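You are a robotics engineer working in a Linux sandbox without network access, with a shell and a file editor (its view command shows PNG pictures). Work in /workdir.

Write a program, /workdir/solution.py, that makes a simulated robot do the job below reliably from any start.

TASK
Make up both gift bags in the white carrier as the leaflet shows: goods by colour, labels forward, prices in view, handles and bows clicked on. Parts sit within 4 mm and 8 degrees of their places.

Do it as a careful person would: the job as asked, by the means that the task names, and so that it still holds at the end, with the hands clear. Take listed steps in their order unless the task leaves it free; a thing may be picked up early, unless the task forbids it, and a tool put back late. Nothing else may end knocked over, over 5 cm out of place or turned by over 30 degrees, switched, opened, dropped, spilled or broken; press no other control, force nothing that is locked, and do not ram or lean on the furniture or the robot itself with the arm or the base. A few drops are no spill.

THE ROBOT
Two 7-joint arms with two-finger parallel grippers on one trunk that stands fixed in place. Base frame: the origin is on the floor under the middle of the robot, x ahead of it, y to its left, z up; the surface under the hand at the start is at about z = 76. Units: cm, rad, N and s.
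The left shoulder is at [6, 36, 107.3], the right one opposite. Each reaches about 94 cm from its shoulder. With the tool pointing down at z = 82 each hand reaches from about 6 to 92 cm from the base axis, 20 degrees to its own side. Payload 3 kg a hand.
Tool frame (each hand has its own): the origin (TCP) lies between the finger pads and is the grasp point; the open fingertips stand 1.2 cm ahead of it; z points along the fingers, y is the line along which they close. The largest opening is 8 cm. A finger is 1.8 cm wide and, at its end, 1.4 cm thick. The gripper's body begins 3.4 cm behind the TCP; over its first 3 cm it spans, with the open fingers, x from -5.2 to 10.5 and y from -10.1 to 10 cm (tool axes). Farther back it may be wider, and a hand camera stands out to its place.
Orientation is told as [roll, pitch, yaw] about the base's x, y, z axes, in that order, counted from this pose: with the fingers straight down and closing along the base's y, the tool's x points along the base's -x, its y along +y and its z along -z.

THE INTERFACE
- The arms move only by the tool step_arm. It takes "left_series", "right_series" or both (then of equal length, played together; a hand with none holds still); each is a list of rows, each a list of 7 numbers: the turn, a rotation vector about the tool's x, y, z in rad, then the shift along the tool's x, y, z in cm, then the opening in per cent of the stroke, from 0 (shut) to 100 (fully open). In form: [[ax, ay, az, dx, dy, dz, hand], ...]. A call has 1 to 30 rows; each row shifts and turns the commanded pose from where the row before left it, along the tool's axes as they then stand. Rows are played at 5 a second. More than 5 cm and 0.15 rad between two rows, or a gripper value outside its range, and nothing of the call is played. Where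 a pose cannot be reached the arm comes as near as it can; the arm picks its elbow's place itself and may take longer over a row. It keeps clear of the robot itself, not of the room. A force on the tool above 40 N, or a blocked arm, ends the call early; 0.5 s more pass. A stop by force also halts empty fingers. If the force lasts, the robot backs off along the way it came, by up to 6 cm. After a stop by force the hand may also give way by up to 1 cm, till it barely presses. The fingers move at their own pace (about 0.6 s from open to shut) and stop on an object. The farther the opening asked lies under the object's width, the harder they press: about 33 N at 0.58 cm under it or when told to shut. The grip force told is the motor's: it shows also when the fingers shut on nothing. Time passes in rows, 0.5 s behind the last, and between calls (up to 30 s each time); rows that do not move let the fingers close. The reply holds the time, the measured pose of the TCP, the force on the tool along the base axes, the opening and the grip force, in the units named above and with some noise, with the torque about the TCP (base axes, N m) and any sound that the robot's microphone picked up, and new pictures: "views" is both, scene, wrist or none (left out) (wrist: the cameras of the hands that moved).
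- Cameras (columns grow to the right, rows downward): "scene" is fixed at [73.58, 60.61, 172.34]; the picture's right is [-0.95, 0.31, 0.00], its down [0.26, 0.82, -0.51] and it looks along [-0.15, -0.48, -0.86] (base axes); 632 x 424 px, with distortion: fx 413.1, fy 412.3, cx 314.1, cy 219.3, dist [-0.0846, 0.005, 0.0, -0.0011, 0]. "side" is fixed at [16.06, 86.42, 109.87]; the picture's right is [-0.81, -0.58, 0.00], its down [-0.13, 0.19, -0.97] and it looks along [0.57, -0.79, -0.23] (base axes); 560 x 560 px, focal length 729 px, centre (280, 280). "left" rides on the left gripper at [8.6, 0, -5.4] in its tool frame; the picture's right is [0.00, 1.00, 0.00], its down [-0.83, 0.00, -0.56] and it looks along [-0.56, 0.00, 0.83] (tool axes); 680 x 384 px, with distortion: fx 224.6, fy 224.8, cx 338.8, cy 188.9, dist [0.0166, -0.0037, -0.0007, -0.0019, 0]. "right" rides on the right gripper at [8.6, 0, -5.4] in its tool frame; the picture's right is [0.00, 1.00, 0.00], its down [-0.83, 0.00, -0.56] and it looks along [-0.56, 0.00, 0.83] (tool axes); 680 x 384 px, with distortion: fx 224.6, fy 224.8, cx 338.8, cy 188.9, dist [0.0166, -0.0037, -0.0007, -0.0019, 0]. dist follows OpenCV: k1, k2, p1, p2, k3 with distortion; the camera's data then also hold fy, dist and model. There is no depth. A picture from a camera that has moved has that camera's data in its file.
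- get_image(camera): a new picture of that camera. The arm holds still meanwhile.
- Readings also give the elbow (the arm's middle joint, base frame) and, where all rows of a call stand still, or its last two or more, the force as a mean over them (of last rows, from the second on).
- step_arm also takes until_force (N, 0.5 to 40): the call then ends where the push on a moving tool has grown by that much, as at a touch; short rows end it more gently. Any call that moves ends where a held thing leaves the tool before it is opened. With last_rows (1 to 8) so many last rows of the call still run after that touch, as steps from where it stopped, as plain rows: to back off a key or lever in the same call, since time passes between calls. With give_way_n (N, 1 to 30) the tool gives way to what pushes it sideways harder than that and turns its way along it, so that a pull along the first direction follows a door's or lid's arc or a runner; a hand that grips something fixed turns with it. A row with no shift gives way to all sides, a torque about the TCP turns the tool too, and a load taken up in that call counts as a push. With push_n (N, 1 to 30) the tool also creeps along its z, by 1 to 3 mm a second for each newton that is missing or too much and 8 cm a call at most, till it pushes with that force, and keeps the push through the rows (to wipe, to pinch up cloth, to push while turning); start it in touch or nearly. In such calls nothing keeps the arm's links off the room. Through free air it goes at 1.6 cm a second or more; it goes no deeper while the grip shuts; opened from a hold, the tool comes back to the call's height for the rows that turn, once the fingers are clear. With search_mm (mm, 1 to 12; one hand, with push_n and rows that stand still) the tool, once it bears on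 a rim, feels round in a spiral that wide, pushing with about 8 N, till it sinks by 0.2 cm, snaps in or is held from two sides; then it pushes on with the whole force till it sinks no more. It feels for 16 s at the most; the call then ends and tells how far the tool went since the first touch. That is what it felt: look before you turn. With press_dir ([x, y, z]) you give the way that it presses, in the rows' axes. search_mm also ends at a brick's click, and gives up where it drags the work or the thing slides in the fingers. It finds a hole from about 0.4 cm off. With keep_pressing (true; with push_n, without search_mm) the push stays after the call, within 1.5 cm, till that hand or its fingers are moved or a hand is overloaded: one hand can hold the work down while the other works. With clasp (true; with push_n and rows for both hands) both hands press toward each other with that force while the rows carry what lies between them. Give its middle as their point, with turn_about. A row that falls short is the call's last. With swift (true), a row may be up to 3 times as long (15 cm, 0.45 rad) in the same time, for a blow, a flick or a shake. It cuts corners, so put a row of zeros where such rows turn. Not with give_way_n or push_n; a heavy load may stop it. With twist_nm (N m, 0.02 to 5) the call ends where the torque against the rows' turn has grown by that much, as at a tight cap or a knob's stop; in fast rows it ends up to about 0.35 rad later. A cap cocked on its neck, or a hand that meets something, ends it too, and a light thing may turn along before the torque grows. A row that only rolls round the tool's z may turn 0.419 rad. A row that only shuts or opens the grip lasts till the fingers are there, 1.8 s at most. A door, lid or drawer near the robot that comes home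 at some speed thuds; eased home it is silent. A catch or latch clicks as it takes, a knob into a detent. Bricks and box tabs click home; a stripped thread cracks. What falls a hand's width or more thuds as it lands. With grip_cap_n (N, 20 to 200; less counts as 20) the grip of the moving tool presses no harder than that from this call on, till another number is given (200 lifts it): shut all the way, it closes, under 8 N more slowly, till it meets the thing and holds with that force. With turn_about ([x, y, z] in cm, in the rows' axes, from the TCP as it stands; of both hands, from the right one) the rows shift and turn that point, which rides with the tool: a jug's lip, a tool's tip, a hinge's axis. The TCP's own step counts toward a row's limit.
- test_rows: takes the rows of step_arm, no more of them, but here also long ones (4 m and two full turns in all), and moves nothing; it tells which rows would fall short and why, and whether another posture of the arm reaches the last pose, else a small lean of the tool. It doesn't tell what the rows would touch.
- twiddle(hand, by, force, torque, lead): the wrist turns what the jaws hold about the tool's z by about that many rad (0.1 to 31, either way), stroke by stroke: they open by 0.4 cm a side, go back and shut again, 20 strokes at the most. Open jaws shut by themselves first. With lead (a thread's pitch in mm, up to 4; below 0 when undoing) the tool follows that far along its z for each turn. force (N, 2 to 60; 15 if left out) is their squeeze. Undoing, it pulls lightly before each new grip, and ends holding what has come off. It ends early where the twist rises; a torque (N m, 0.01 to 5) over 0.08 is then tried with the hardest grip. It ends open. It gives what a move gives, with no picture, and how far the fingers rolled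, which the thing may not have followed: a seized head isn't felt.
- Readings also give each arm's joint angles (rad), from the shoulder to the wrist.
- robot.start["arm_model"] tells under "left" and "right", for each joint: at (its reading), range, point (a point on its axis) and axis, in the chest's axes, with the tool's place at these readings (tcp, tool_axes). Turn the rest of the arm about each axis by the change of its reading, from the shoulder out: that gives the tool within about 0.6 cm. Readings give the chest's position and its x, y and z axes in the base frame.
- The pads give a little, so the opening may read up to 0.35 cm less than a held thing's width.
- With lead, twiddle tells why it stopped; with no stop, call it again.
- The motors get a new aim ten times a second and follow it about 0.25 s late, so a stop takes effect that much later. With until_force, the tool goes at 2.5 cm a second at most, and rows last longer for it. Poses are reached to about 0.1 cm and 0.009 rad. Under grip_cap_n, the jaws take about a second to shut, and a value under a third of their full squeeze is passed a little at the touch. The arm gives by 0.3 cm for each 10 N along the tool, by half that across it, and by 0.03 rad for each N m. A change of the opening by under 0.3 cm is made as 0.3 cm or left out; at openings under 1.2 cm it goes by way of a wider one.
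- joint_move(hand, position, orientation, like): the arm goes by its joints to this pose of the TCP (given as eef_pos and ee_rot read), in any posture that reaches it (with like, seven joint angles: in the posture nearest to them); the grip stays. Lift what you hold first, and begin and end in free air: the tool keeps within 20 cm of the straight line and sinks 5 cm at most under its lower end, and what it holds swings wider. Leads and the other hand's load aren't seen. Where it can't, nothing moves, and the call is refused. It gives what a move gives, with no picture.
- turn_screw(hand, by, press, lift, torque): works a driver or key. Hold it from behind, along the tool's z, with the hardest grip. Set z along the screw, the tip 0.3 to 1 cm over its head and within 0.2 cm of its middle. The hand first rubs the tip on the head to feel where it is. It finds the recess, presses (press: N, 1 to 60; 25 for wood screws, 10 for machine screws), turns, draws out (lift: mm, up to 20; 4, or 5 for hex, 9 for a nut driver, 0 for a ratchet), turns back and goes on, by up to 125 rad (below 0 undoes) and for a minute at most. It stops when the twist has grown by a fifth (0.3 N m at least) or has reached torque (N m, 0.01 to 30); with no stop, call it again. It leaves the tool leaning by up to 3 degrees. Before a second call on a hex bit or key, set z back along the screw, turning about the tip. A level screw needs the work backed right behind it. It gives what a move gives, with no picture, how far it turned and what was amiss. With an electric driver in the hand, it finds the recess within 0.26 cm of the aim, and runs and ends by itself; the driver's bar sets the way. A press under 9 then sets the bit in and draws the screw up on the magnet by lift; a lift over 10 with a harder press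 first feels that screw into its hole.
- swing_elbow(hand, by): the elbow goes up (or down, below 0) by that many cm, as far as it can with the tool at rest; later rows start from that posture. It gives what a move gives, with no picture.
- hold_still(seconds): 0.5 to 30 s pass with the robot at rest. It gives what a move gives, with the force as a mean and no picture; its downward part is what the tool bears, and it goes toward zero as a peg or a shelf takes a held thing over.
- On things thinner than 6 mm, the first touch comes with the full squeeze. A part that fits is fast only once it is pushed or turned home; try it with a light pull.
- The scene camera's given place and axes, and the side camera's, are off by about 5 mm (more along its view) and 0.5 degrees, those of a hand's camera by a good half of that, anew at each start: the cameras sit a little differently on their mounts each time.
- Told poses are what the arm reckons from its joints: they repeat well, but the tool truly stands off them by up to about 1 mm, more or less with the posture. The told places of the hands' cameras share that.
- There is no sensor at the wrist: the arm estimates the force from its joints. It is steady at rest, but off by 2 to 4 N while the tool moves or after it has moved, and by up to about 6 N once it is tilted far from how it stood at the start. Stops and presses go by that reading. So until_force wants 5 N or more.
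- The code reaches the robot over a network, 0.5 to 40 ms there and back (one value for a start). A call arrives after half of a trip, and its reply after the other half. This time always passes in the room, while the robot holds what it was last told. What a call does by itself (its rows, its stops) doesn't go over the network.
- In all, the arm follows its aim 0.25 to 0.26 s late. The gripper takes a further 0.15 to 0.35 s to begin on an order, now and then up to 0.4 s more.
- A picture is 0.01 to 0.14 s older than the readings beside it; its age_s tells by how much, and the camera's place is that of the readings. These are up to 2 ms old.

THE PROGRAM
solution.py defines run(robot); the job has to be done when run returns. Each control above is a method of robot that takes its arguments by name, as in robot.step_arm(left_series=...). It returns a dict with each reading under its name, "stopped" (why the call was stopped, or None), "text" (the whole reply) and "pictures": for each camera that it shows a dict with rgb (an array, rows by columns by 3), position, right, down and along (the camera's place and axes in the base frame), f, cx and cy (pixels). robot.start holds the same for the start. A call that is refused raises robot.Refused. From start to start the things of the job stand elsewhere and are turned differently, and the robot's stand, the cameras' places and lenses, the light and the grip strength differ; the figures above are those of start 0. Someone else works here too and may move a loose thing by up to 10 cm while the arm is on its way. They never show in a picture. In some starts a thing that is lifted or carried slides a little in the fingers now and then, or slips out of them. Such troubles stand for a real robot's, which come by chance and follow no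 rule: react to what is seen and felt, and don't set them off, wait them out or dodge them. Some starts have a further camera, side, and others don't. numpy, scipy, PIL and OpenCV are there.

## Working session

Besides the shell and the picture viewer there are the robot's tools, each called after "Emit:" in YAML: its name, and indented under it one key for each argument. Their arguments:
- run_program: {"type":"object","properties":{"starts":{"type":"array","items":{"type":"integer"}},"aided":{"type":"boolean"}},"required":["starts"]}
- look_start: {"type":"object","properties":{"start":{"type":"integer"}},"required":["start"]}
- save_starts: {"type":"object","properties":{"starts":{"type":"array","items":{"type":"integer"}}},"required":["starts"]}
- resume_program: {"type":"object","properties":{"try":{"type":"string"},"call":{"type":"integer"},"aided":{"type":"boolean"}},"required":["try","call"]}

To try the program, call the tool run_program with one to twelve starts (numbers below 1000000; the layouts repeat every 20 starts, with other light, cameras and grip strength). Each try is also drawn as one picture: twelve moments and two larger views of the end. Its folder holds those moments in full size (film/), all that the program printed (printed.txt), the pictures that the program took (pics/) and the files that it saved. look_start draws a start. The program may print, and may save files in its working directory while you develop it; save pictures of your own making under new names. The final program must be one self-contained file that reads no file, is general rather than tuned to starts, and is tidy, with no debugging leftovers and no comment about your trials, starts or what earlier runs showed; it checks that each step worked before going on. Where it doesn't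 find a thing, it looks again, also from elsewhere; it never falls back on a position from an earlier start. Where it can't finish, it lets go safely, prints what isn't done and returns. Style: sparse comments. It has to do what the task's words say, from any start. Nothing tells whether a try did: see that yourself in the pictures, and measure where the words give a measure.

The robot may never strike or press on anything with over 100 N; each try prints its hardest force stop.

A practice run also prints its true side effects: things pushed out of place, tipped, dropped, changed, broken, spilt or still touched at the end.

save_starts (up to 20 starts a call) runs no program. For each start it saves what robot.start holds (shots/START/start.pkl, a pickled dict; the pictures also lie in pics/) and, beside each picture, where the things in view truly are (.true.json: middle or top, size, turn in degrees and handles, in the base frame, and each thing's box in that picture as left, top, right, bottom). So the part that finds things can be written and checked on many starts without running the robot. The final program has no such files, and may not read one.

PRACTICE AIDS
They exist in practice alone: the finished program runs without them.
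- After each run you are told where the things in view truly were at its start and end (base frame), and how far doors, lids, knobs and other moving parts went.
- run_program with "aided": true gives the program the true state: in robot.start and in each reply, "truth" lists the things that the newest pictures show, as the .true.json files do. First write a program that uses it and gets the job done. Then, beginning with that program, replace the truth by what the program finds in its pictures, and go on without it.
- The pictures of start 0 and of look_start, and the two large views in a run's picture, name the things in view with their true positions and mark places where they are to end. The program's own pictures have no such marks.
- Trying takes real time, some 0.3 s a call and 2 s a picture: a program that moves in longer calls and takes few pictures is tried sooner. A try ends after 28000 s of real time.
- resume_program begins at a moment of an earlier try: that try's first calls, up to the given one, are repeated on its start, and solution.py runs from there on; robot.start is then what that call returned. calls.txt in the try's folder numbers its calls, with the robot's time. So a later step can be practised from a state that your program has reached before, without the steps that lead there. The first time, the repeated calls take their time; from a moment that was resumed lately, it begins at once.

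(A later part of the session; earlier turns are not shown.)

```bash
cd /workdir && ls && wc -l src/*.py && cat build.sh
```

```text
build.sh
pics
runs
shots
solution.py
src
start0
tmp
   141 src/a_geom.py
   199 src/b_shapes.py
    67 src/b_templates.py
   155 src/c_parts.py
   172 src/d_sight.py
    12 src/e1.py
    24 src/e2.py
    39 src/e3.py
    41 src/e4.py
    71 src/e5.py
     7 src/e6.py
    52 src/e_calib.py
   235 src/f_find.py
   233 src/g_motion.py
   233 src/h_plan.py
   124 src/i_look.py
    58 src/j_track.py
   218 src/k_work.py
    38 src/m_main.py
   101 src/x_dev.py
    92 src/x_explore.py
    42 src/xlib.py
  2354 total
#!/bin/bash
# build.sh -> final solution.py ; build.sh dev [FILE...] -> with dev helpers ; build.sh resume RUNDIR CALL [FILE...]
cd /workdir
if [ "$1" = dev ]; then shift; cat src/[a-m]_*.py src/x_dev.py "$@" > solution.py
elif [ "$1" = resume ]; then (cat src/[a-m]_*.py src/x_dev.py; echo "RESUME=('/workdir/runs/$2',$3)"; shift 3; cat /dev/null "$@") > solution.py
else cat src/[a-m]_*.py > solution.py; fi
python -c "import ast;ast.parse(open('/workdir/solution.py').read())" && wc -l solution.py
```

```bash
cd /workdir && cat src/a_geom.py src/b_shapes.py src/c_parts.py
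```

```text
import base64
import itertools
import zlib
from collections import namedtuple
from functools import lru_cache

import cv2
import numpy as np
from scipy.optimize import least_squares
from scipy.spatial import ConvexHull, cKDTree
from scipy.spatial.transform import Rotation

HANDS = ("left", "right")
COLOURS = ("purple", "orange")
TABLE = 76.0
EX, EY, EZ = np.eye(3)


# ---------------------------------------------------------------- frames

def frame(p=(0, 0, 0), R=None):
    T = np.eye(4)
    T[:3, 3] = p
    if R is not None:
        T[:3, :3] = R
    return T


def shift(x=0.0, y=0.0, z=0.0):
    return frame((x, y, z))


def spin(vector):
    return cv2.Rodrigues(np.asarray(vector, float))[0]


def turn(axis, degrees):
    return frame(R=spin(np.asarray(axis, float) * np.radians(degrees)))


def twist(x):
    return frame(x[:3], spin(x[3:]))


def inv(T):
    return frame(-T[:3, :3].T @ T[:3, 3], T[:3, :3].T)


def apply(T, points):
    return np.asarray(points, float) @ T[:3, :3].T + T[:3, 3]


def moved(T, by):
    return frame(T[:3, 3] + by, T[:3, :3])


def rotvec(R):
    return Rotation.from_matrix(R[..., :3, :3]).as_rotvec()


def apart(A, B):
    """Distance (cm) and angle (degrees) between two frames."""
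    return np.linalg.norm(A[:3, 3] - B[:3, 3]), np.degrees(np.linalg.norm(rotvec(inv(A) @ B)))


def unit(v):
    v = np.asarray(v, float)
    return v / np.maximum(np.linalg.norm(v, axis=-1, keepdims=True), 1e-9)


def heading(v):
    return np.degrees(np.arctan2(v[1], v[0]))


def upright(x, y, z, yaw):
    return shift(x, y, z) @ turn(EZ, yaw)


DOWN = turn(EY, 180)


# ---------------------------------------------------------------- arm kinematics

SHOULDER = {"left": np.array([6.0, 36.0, 107.3]), "right": np.array([6.0, -36.0, 107.3])}
JOINT_SIGN = {"left": np.array([-1.0, 1, -1, 1, -1, 1, -1]), "right": np.ones(7)}
JOINT_LOW = np.array([-2.862, -1.728, -2.862, 0.47, -2.862, -0.576, -3.648])
JOINT_HIGH = np.array([2.862, 1.728, 2.862, 3.037, 2.862, 3.124, 2.077])
LINKS = np.array([[0, 0, 0], [0, 0, 0], [8.25, 0, 31.6], [-8.25, 0, 38.4], [0, 0, 0], [-8.8, 0, 20.7], [0, 0, 0]])
LEVER = 30.0


def chain(hand, q):
    """Tool frames, joint points and joint axes for a batch of postures."""
    n = len(q)
    R, p = np.tile(np.eye(3), (n, 1, 1)), np.tile(SHOULDER[hand], (n, 1))
    points, axes = np.empty((n, 7, 3)), np.empty((n, 7, 3))
    a = q * JOINT_SIGN[hand]
    cos, sin = np.cos(a)[..., None], np.sin(a)[..., None]
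    for j in range(7):
        k, u, v = (1, 2, 0) if j % 2 else (2, 0, 1)
        points[:, j], axes[:, j] = p, R[:, :, k] * JOINT_SIGN[hand][j]
        R[:, :, u], R[:, :, v] = (cos[:, j] * R[:, :, u] + sin[:, j] * R[:, :, v],
                                  cos[:, j] * R[:, :, v] - sin[:, j] * R[:, :, u])
        p = p + R @ LINKS[j]
    T = np.tile(np.eye(4), (n, 1, 1))
    T[:, :3, :3], T[:, :3, 3] = R, p
    return T, points, axes


def solve_arm(hand, goals, q, rounds, margin=0.02):
    """Damped least squares from postures q; returns the postures and which goals they meet."""
    q = np.array(q, float)
    low, high = JOINT_LOW + margin, JOINT_HIGH - margin
    for i in range(rounds + 1):
        T, points, axes = chain(hand, q)
        error = np.hstack([(goals[:, :3, 3] - T[:, :3, 3]) / LEVER,
                           rotvec(goals[:, :3, :3] @ T[:, :3, :3].transpose(0, 2, 1))])
        size = np.linalg.norm(error, axis=1)
        if i == rounds or (i > 1 and size.max() < 1e-3):
            break
        J = np.concatenate([np.cross(axes, T[:, None, :3, 3] - points) / LEVER, axes], 2).transpose(0, 2, 1)
        wish = (np.clip(low + 0.4 - q, 0, None) - np.clip(q - high + 0.4, 0, None)) * 0.3
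        wish[:, 2] -= 0.05 * q[:, 2]
        wish *= i < rounds - 3
        back = J.transpose(0, 2, 1) @ np.linalg.inv(J @ J.transpose(0, 2, 1) + 2e-3 * np.eye(6))
        step = wish + (back @ (error - (J @ wish[..., None])[..., 0])[..., None])[..., 0]
        q = np.clip(q + step / np.maximum(1, np.abs(step).max(1, keepdims=True) / 0.4), low, high)
    return q, size < 4e-3


def postures(hand, goals, margin=0.02):
    """Elbow-up postures for a batch of tool frames, and which of them are within reach."""
    goals = np.asarray(goals)
    side = JOINT_SIGN[hand][0]
    offset = goals[:, :3, 3] - 20.7 * goals[:, :3, 2] - SHOULDER[hand]
    q = np.tile([0.0, 0.35, 0.0, 1.7, 0.0, 1.1, 0.0], (len(goals), 1))
    q[:, 0] = np.arctan2(offset[:, 1], offset[:, 0]) * side
    change = Rotation.from_matrix(chain(hand, q)[0][:, :3, :3].transpose(0, 2, 1) @ goals[:, :3, :3]).as_quat()
    roll = 2 * np.arctan2(change[:, 2], change[:, 3]) * side
    q[:, 6] = np.clip((roll + 0.785 + np.pi) % (2 * np.pi) - np.pi - 0.785, JOINT_LOW[6], JOINT_HIGH[6])
    return solve_arm(hand, goals, q, 40, margin)


# ---------------------------------------------------------------- shapes

TINT, PLAIN, BULK, CLEAR = range(4)


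class Solid:
    """A convex piece. Its look: in the bag's colour, with plain edges, merely opaque, or see-through."""

    def __init__(self, corners, look):
        self.hull, self.look = ConvexHull(np.asarray(corners, float)), look
        self.corners = self.hull.points[self.hull.vertices]
        self.planes = self.hull.equations[np.unique(self.hull.equations.round(3) + 0.0, axis=0, return_index=True)[1]]

    def skin(self, step):
        points = []
        for a, b, c in self.hull.points[self.hull.simplices]:
            n = int(max(np.linalg.norm(b - a), np.linalg.norm(c - a), np.linalg.norm(c - b)) / step * 1.5) + 1
            i, j = np.nonzero(np.add.outer(np.arange(n + 1), np.arange(n + 1)) <= n)
            points.append(a + np.outer(i / n, b - a) + np.outer(j / n, c - a))
        return thin(np.vstack([self.corners] + points), step)

    def edges(self):
        normals = self.hull.equations[:, :3]
        return [edge(*self.hull.points[np.delete(face, k)], normals[i], normals[j], self.look)
                for i, face in enumerate(self.hull.simplices) for k, j in enumerate(self.hull.neighbors[i])
                if j > i and normals[i] @ normals[j] < 0.9999]


def thin(points, step):
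    return points[np.sort(np.unique(np.floor(points / step + 0.37), axis=0, return_index=True)[1])]


def edge(a, b, one, other, look):
    """Rows of point, tangent, both face normals and look along a straight edge."""
    n = max(1, round(np.linalg.norm(b - a) / 0.35))
    return np.c_[a + np.outer((np.arange(n) + 0.5) / n, b - a), np.tile(np.r_[unit(b - a), one, other, look], (n, 1))]


def mark(corners, normal, look=TINT):
    """The closed outline of a hole or a print on a face."""
    corners = np.asarray(corners, float)
    return np.vstack([edge(a, b, normal, normal, look) for a, b in zip(corners, np.roll(corners, -1, 0))])


def ring(x, y, z, r, sides=32, squash=1.0):
    a = (np.arange(sides) + 0.5) * 2 * np.pi / sides
    return np.c_[x + r * np.cos(a), y + r * squash * np.sin(a), np.full(sides, z)]


def box(xs, ys, zs, look=BULK):
    return Solid(list(itertools.product(xs, ys, zs)), look)


def lathe(profile, look, sides=32, squash=1.0):
    return Solid(np.vstack([ring(0, 0, z, r, sides, squash) for r, z in profile]), look)


def rod(a, b, r, look, sides=12):
    along = unit(np.subtract(b, a))
    across = unit(np.cross(along, EY if abs(along[1]) < 0.9 else EX))
    circle = ring(0, 0, 0, r, sides) @ np.array([across, np.cross(along, across), along])
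    return Solid(np.vstack([circle + a, circle + b]), look)


class Shape:
    """A rigid body made of convex pieces, with the marks and prints that it bears."""

    def __init__(self, solids, marks=(), prints=(), step=0.6):
        self.solids, self.prints = solids, prints
        self.planes, self.firsts = self.stack(solids)
        self.opaque = self.stack([s for s in solids if s.look != CLEAR])
        self.corners = np.vstack([s.corners for s in solids])
        self.low, self.high = self.corners.min(0), self.corners.max(0)
        self.middle, self.radius = (self.low + self.high) / 2, np.linalg.norm(self.high - self.low) / 2
        skin = np.vstack([s.skin(step) for s in solids])
        self.skin = skin[self.gap(skin) > -0.05]
        edges = np.vstack([np.zeros((0, 13))] + [e for s in solids if s.look < BULK for e in s.edges()])
        point, one, other = edges[:, :3], edges[:, 6:9], edges[:, 9:12]
        bare = np.minimum(self.gap(point + 0.04 * (one - 0.5 * other), self.opaque),
                          self.gap(point + 0.04 * (other - 0.5 * one), self.opaque)) > 0
        self.edges = np.vstack([edges[bare], *marks])

    @staticmethod
    def stack(solids):
        return np.vstack([s.planes for s in solids]), np.cumsum([0] + [len(s.planes) for s in solids[:-1]])

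    def gap(self, points, pieces=None):
        """How far points lie outside (never overstated); below zero inside."""
        planes, firsts = pieces or (self.planes, self.firsts)
        return np.maximum.reduceat(points @ planes[:, :3].T + planes[:, 3], firsts, 1).min(1)

    def clearance(self, T, points, limit=3.0):
        """The least gap, up to the limit, between points and this body at frame T."""
        local = (points - T[:3, 3]) @ T[:3, :3]
        local = local[((local > self.low - limit) & (local < self.high + limit)).all(1)]
        return min(limit, self.gap(local).min()) if len(local) else limit

    def hides(self, T, eye, points, grow):
        """Which points this body at frame T screens from the eye."""
        eye, points = (eye - T[:3, 3]) @ T[:3, :3], (points - T[:3, 3]) @ T[:3, :3]
        rays = points - eye
        nearest = np.clip(rays @ (self.middle - eye) / (rays ** 2).sum(1), 0, 1)[:, None] * rays + eye
        hidden = np.linalg.norm(nearest - self.middle, axis=1) < self.radius + grow
        if hidden.any():
            planes, firsts = self.opaque
            a = planes[:, :3] @ eye + planes[:, 3] - grow
            b = points[hidden] @ planes[:, :3].T + planes[:, 3] - grow
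            t = a / np.where(np.abs(a - b) < 1e-9, 1e-9, a - b)
            enter = np.where(a > 0, np.where(b < 0, t, 9), 0)
            leave = np.where((a <= 0) & (b > 0), t, 1)
            hidden[hidden] = (np.maximum.reduceat(enter, firsts, 1) < np.minimum.reduceat(leave, firsts, 1)).any(1)
        return hidden


def flat(y, lean=0.0):
    """A face toward the front, as a map from (u, v) to points and normals."""
    R = turn(EX, -lean)[:3, :3]
    return lambda u, v: (np.stack([u, 0 * u + y, v], -1) @ R.T, np.broadcast_to(-R[:, 1], (*u.shape, 3)))


def wrapped(a, b):
    """The wall of an upright oval bottle, with u running round it from the front (from the back if a, b < 0)."""
    angles = np.linspace(-np.pi, np.pi, 361)
    arc = np.cumsum(np.hypot(a * np.cos(angles), b * np.sin(angles))) * np.pi / 180

    def surface(u, v):
        t = np.interp(u, arc - arc[180], angles)
        return np.stack([a * np.sin(t), -b * np.cos(t), v], -1), unit(np.stack([b * np.sin(t), -a * np.cos(t), 0 * t], -1))
    return surface


def stripes(image, size):
    """What changes from top to bottom in a picture; glints on a bottle run the other way and drop out."""
    return image - cv2.blur(image, (1, size))


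class Print:
    """A pattern on a part's surface; it is centred on u = 0, and its top row lies at v = top."""
    MARGIN, HALF = 10, 7

    def __init__(self, name, step, top, surface, colour=None):
        image = pattern(name)
        self.step, self.colour, m, h = step, colour, self.MARGIN, self.HALF
        self.image = cv2.GaussianBlur(image / np.float32(image.max()), (0, 0), 0.5)
        self.padded = np.pad(self.image, m, constant_values=np.median(self.image[[0, -1]]))
        rows, columns = np.indices(self.padded.shape) - m
        self.points, self.normals = surface(step * (columns - (image.shape[1] - 1) / 2), top - step * rows)
        spots = itertools.product(*(np.linspace(m + h, m + n - h - 1, max(1, (n - h) // h)).astype(int) for n in image.shape))
        self.spots = np.array([(r, c) for r, c in spots if self.padded[r - h + 1:r + h, c - h + 1:c + h].std() > 0.08])

    def shown(self, T, view, bodies, index):
        points = apply(T, self.points[index])
        facing = (unit(view.pose[:3, 3] - points) * (self.normals[index] @ T[:3, :3].T)).sum(-1) > 0.3
        if facing.any():
            facing[facing] = view.shows(points[facing], bodies)
        return facing

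    def likeness(self, T, view, bodies=()):
        """How much of the pattern the view bears out for the part at frame T."""
        shown = self.shown(T, view, bodies, np.s_[2::4, 2::4])
        if not shown.any():
            return 0.0
        mask = cv2.erode(cv2.resize(shown.astype(np.float32), self.padded.shape[::-1]), np.ones((3, 3)))
        seen, own = (mask * stripes(cv2.GaussianBlur(image, (0, 0), 1.2), 11)
                     for image in (sample(view.pale, view.project(apply(T, self.points))), self.padded))
        match = (seen * own).sum() / np.sqrt(((seen ** 2).sum() + 1e-4 * mask.sum() + 1e-6) * ((own ** 2).sum() + 1e-6))
        return max(match, 0) ** 2 * np.sqrt((own ** 2).sum())

    def cues(self, T, view, bodies, reach):
        """Like edge_cues, from patches of the pattern that are found again in the view."""
        h = self.HALF
        around = self.spots[:, None] + h * np.array([(0, 0), (-1, -1), (-1, 1), (1, -1), (1, 1)])
        spots = self.spots[self.shown(T, view, bodies, (around[..., 0], around[..., 1])).all(1)]
        if not len(spots):
            return None
        points = apply(T, self.points)
        pixels = view.project(points)
        seen, slopes = sample(view.pale, pixels), np.stack(np.gradient(pixels, axis=(0, 1)), -1)[tuple(spots.T)]
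        scale = np.median(np.linalg.norm(slopes, axis=1), 0)
        blur = np.sqrt(np.clip((1.1 / scale) ** 2 - 0.8, 0.01, 9))
        own, far = cv2.GaussianBlur(self.padded, (0, 0), blur[1], None, blur[0]), int(min(self.MARGIN, 2 + reach / scale.min()))
        rows = []
        for (r, c), slope in zip(spots, slopes):
            match = cv2.matchTemplate(seen[r - h - far:r + h + far + 1, c - h - far:c + h + far + 1],
                                      own[r - h:r + h + 1, c - h:c + h + 1], cv2.TM_CCOEFF_NORMED)
            away = np.linalg.norm((np.moveaxis(np.indices(match.shape), 0, -1) - far) @ slope.T, axis=2)
            i, j = np.add(np.unravel_index((match - 0.1 * away / reach)[1:-1, 1:-1].argmax(), (2 * far - 1,) * 2), 1)
            m = match[i - 1:i + 2, j - 1:j + 2]
            skewed = (m[0, 2] + m[2, 0] - m[0, 0] - m[2, 2]) / 4
            sharp, ways = np.linalg.eigh([[2 * m[1, 1] - m[0, 1] - m[2, 1], skewed], [skewed, 2 * m[1, 1] - m[1, 0] - m[1, 2]]])
            for sharpness, way in zip(sharp, ways.T):
                finer = np.clip(way @ (m[2, 1] - m[0, 1], m[1, 2] - m[1, 0]) / 2 / max(sharpness, 0.01), -1, 1)
                normal = unit(np.linalg.solve(slope.T, way))
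                offset = normal @ slope @ (np.array([i, j]) - far + finer * way)
                if sharpness > 0.2 * sharp[1]:
                    rows.append([*points[r, c], *pixels[r, c], *normal, offset, ramp(m[1, 1], 0.6, 0.85)])
        return np.split(np.repeat(rows, 2, 0), (3, 5, 7, 8), 1) if rows else None


# ---------------------------------------------------------------- the hand and the parts
# A part's frame has x to its right, y to its back and z up, from the middle of its foot.

CAMERA = frame((8.6, 0, -5.4), np.array([[0, 1, 0], [-0.8264, 0, -0.5632], [-0.5632, 0, 0.8264]]).T)


def mirrored(levels):
    return [(x * a, y * b, z) for x, y, z in levels for a in (-1, 1) for b in (-1, 1)]


PALM = Shape([Solid(mirrored([(1.9, 10.2, -3.4), (3.2, 10.3, -8), (3.2, 10.3, -10.5)]), BULK),
              box((-5.3, 0), (-1.5, 1.5), (-9.5, -4.2)), box((8.75, 10.7), (-1.5, 1.5), (-8.1, -4.4)),
              rod((3, 0, -10), (9, 0, -7.2), 0.9, BULK, 6), lathe([(4.7, -10), (5.2, -29)], BULK, 8),
              rod((0, 0, -14), (-6.3, -6.3, -14), 3.2, BULK, 6)], step=1.3)


@lru_cache(None)
def fingers(opening):
    levels = ((0.9, 1.4, 1.2), (1.0, 1.55, -0.7), (1.05, 2.6, -2.6), (1.05, 2.6, -3.5))
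    return Shape([Solid([(x, side * (opening / 2 + y), z) for half, thick, z in levels
                         for x in (-half, half) for y in (0, thick)], BULK) for side in (-1, 1)], step=0.4)


def oblong(xs, ys, z):
    return [(xs[0], ys[0], z), (xs[1], ys[0], z), (xs[1], ys[1], z), (xs[0], ys[1], z)]


def tote_shape():
    solids = [box((-6.45, 6.45), (-5.35, 5.35), (0, 0.2), TINT), box((-6.15, 6.15), (-5.05, 0.05), (0.2, 7), TINT),
              box((-6.15, 6.15), (0, 5.05), (0.2, 3.5), TINT)]
    octagon = [(x - 2.6, y + 2.62, 3.5) for x, y in ((3.4, 1.15), (2.15, 2.4), (-2.15, 2.4), (-3.4, 1.15),
                                                     (-3.4, -1.15), (-2.15, -2.4), (2.15, -2.4), (3.4, -1.15))]
    marks = [mark(corners, EZ) for corners in (octagon, ring(3.65, 2.6, 3.5, 2.4, 40), oblong((2.75, 6.05), (-4.6, -4.2), 7),
                                               oblong((-6.1, 2.35), (-5, -0.25), 7))]
    for s in (-1, 1):
        for zs, look in (((8.85, 9.5), TINT), ((0.2, 8.85), CLEAR)):
            solids += [box((s * 6.15, s * 6.45), (-5.35, 5.35), zs, look), box((-6.45, 6.45), (s * 5.05, s * 5.35), zs, look)]
        solids.append(box((s * 6.44, s * 7.8), (-0.78, 0.78), (5.7, 9.15), TINT))
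        marks.append(mark(ring(s * 7.1, 0, 9.15, 0.45, 10), EZ))
    return Shape(solids, marks)


def carrier_shape():
    solids = [box((-16.5, 16.5), (s * 5.62, s * 6.6), (0, 2.4), PLAIN) for s in (-1, 1)]
    solids += [box(xs, (-6.6, 6.6), (0, 2.4), PLAIN) for xs in ((-16.5, -15.52), (-2.1, 2.1), (15.52, 16.5))]
    return Shape(solids + [box((-16, 16), (-6, 6), (0, 0.95))], prints=[Print("carrier", 0.15, 2.25, flat(-6.6))], step=0.8)


def handle_shape():
    arc = [(2.6 + 4.5 * np.cos(a), 0, 11.6 + 4.5 * np.sin(a)) for a in np.linspace(0, np.pi / 2, 9)]
    half = np.array([(7.1, 0, 0)] + arc)
    line = np.vstack([half, half[::-1] * (-1, 1, 1)])
    return Shape([rod(a, b, 0.3, TINT) for a, b in zip(line, line[1:])], step=0.4)


def gel_shape():
    prints = [Print(colour + " gel", 0.1, 11.8, wrapped(3.3, 2.25), colour) for colour in COLOURS]
    return Shape([lathe([(1.82, 13.9), (1.82, 16.85), (1.7, 17)], TINT),
                  lathe([(2.6, 0.2), (3.15, 1.1), (3.2, 2.0), (3.2, 11.2), (2.7, 12.7)], TINT, squash=0.675),
                  lathe([(2.7, 0), (3.3, 1), (3.3, 12), (2, 13.9)], CLEAR, 16, 0.69)],
                 prints=prints + [Print("gel back", 0.1, 7.8, wrapped(-3.3, -2.25))])


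def mist_shape():
    return Shape([lathe([(2.15, 0.2), (2.15, 13.7)], TINT), lathe([(1.17, 15.0), (1.17, 16.65)], PLAIN),
                  lathe([(0.6, 17.2), (0.6, 18.7)], PLAIN, 16),
                  lathe([(2.25, 0), (2.25, 14.3), (1.6, 15)], CLEAR, 16), lathe([(1.6, 15), (1.6, 19.4)], CLEAR, 16)],
                 prints=[Print(colour + " mist", 0.1, 13.4, wrapped(2.25, 2.25), colour) for colour in COLOURS])


LEAF = [(-3.2, 1.4, 3), (-3.5, 1.3, 4), (-3.6, 1.3, 5), (-3.4, 1.3, 6), (-3.0, 1.3, 7), (-2.3, 1.4, 8), (-1.6, 1.2, 9)]


def pouf_shape():
    rings = [ring(-0.2, 0.05, 4.52 + 4.45 * np.sin(a), 3.5 * np.cos(a) ** 0.89, 24, 0.6 / np.cos(a) ** 0.22)
             for a in np.linspace(-1.45, 1.45, 13)]
    leaf = [(x + dx, y, z) for x, _, z in LEAF[:5] + [(-3.2, 0, 8.8), (-1.4, 0, 9.5)] for dx in (-0.3, 0.3) for y in (0.6, 2)]
    return Shape([Solid(np.vstack(rings), TINT), Solid(leaf, BULK)])


def bow_shape():
    clip = [box((-0.9, 0.9), ys, zs, TINT) for ys, zs in (((-0.58, 0.58), (1.15, 2.7)), ((-0.58, -0.36), (0, 1.15)),
                                                          ((0.36, 0.58), (0, 1.15)))]
    lobes = [Solid(corners.reshape(-1, 3) * 0.04 - (4.5, 4.5, 0), TINT) for corners in pattern("bow")]
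    return Shape(clip + lobes + [box((-0.5, 0.5), (-1.1, 0.6), (2.6, 3.7))], step=0.4)


def flag_shape():
    return Shape([box((-2.1, 2.1), (-0.1, 0.1), (5.5, 9.5), PLAIN), box((-1.5, 1.5), (-0.1, 0.1), (0, 5.5), PLAIN)],
                 prints=[Print("flag", 0.1, 9.3, flat(-0.1))], step=0.4)


def leaflet_shape():
    return Shape([Solid([(x, y, z) for x in (-21, 21) for y, z in ((0, 0), (7.4, 29.6), (11.5, 0))], BULK)],
                 prints=[Print("leaflet", 0.4, 30, flat(0, 14))], step=1.2)


def tray_shape():
    solids = [box((-13.3, 13.3), (-12.5, 12.5), (0, 0.8), PLAIN)]
    for y in (-9.4, -1.8):
        solids += [box((4.3, 13.3), (y + s * 2.4, y + s * 2.7), (0.8, 3), PLAIN) for s in (-1, 1)]
        solids += [box(xs, (y - 2.7, y + 2.7), (0.8, 3), PLAIN) for xs in ((4.3, 4.6), (13, 13.3))]
    for y in (5.2, 10.7):
        solids.append(box((7.3, 11.7), (y - 0.65, y + 0.65), (0.8, 2.3), PLAIN))
    return Shape(solids, step=0.7)


def board_shape():
    solids = [box((-13, 13), (-14.75, 14.75), (0, 0.8), PLAIN)]
    solids += [box((x - 1, x + 1), (y - 1, y + 1), (0.8, 4.8), PLAIN) for x in (-7.1, 7.1) for y in (7, 12.5)]
    solids += [box((-9.7, -6.7), (y - 0.3, y + 0.3), (0.8, 2.7), PLAIN) for y in (-10.35, -2.85)]
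    return Shape(solids, step=0.5)


SHAPES = {"tray": tray_shape(), "board": board_shape(), "leaflet": leaflet_shape(), "carrier": carrier_shape(),
          "tote": tote_shape(), "flag": flag_shape(), "pouf": pouf_shape(), "gel": gel_shape(), "mist": mist_shape(),
          "handle": handle_shape(), "bow": bow_shape()}
FLAG_SLOTS, HANDLE_SLOTS = [shift(9.5, y, 0) for y in (5.2, 10.7)], [shift(0, y, 0) for y in (7, 12.5)]


class Thing:
    """A thing on the table, in a hand (its holder) or in another thing (its host)."""

    def __init__(self, kind, colour=None, pose=None, shape=None):
        self.kind, self.colour, self.pose, self.shape = kind, colour, pose, shape or SHAPES[kind]
        self.name = f"{colour} {kind}" if colour else kind
        self.prints = [p for p in self.shape.prints if p.colour in (None, colour)]
        self.holder, self.host, self.guests, self.faced = None, None, [], True

    @property
    def middle(self):
        return apply(self.pose, self.shape.middle)

    def put(self, pose):
        for guest in self.guests:
            guest.put(pose @ inv(self.pose) @ guest.pose)
        self.pose = pose
        if self.holder:
            self.holder.grip = inv(self.holder.pose) @ pose

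    def squash(self, ratio):
        """A bow gives along the line on which the fingers close, and springs back."""
        self.shape = SHAPES[self.kind]
        if self.kind == "bow" and ratio < 0.97:
            squeeze = inv(self.holder.grip) @ np.diag([1, ratio, 1, 1]) @ self.holder.grip
            self.shape = Shape([Solid(apply(squeeze, s.corners), s.look) for s in self.shape.solids], step=0.5)

    def lodge(self, host):
        if self.host:
            self.host.guests.remove(self)
        self.host = host
        if host:
            host.guests.append(self)
```

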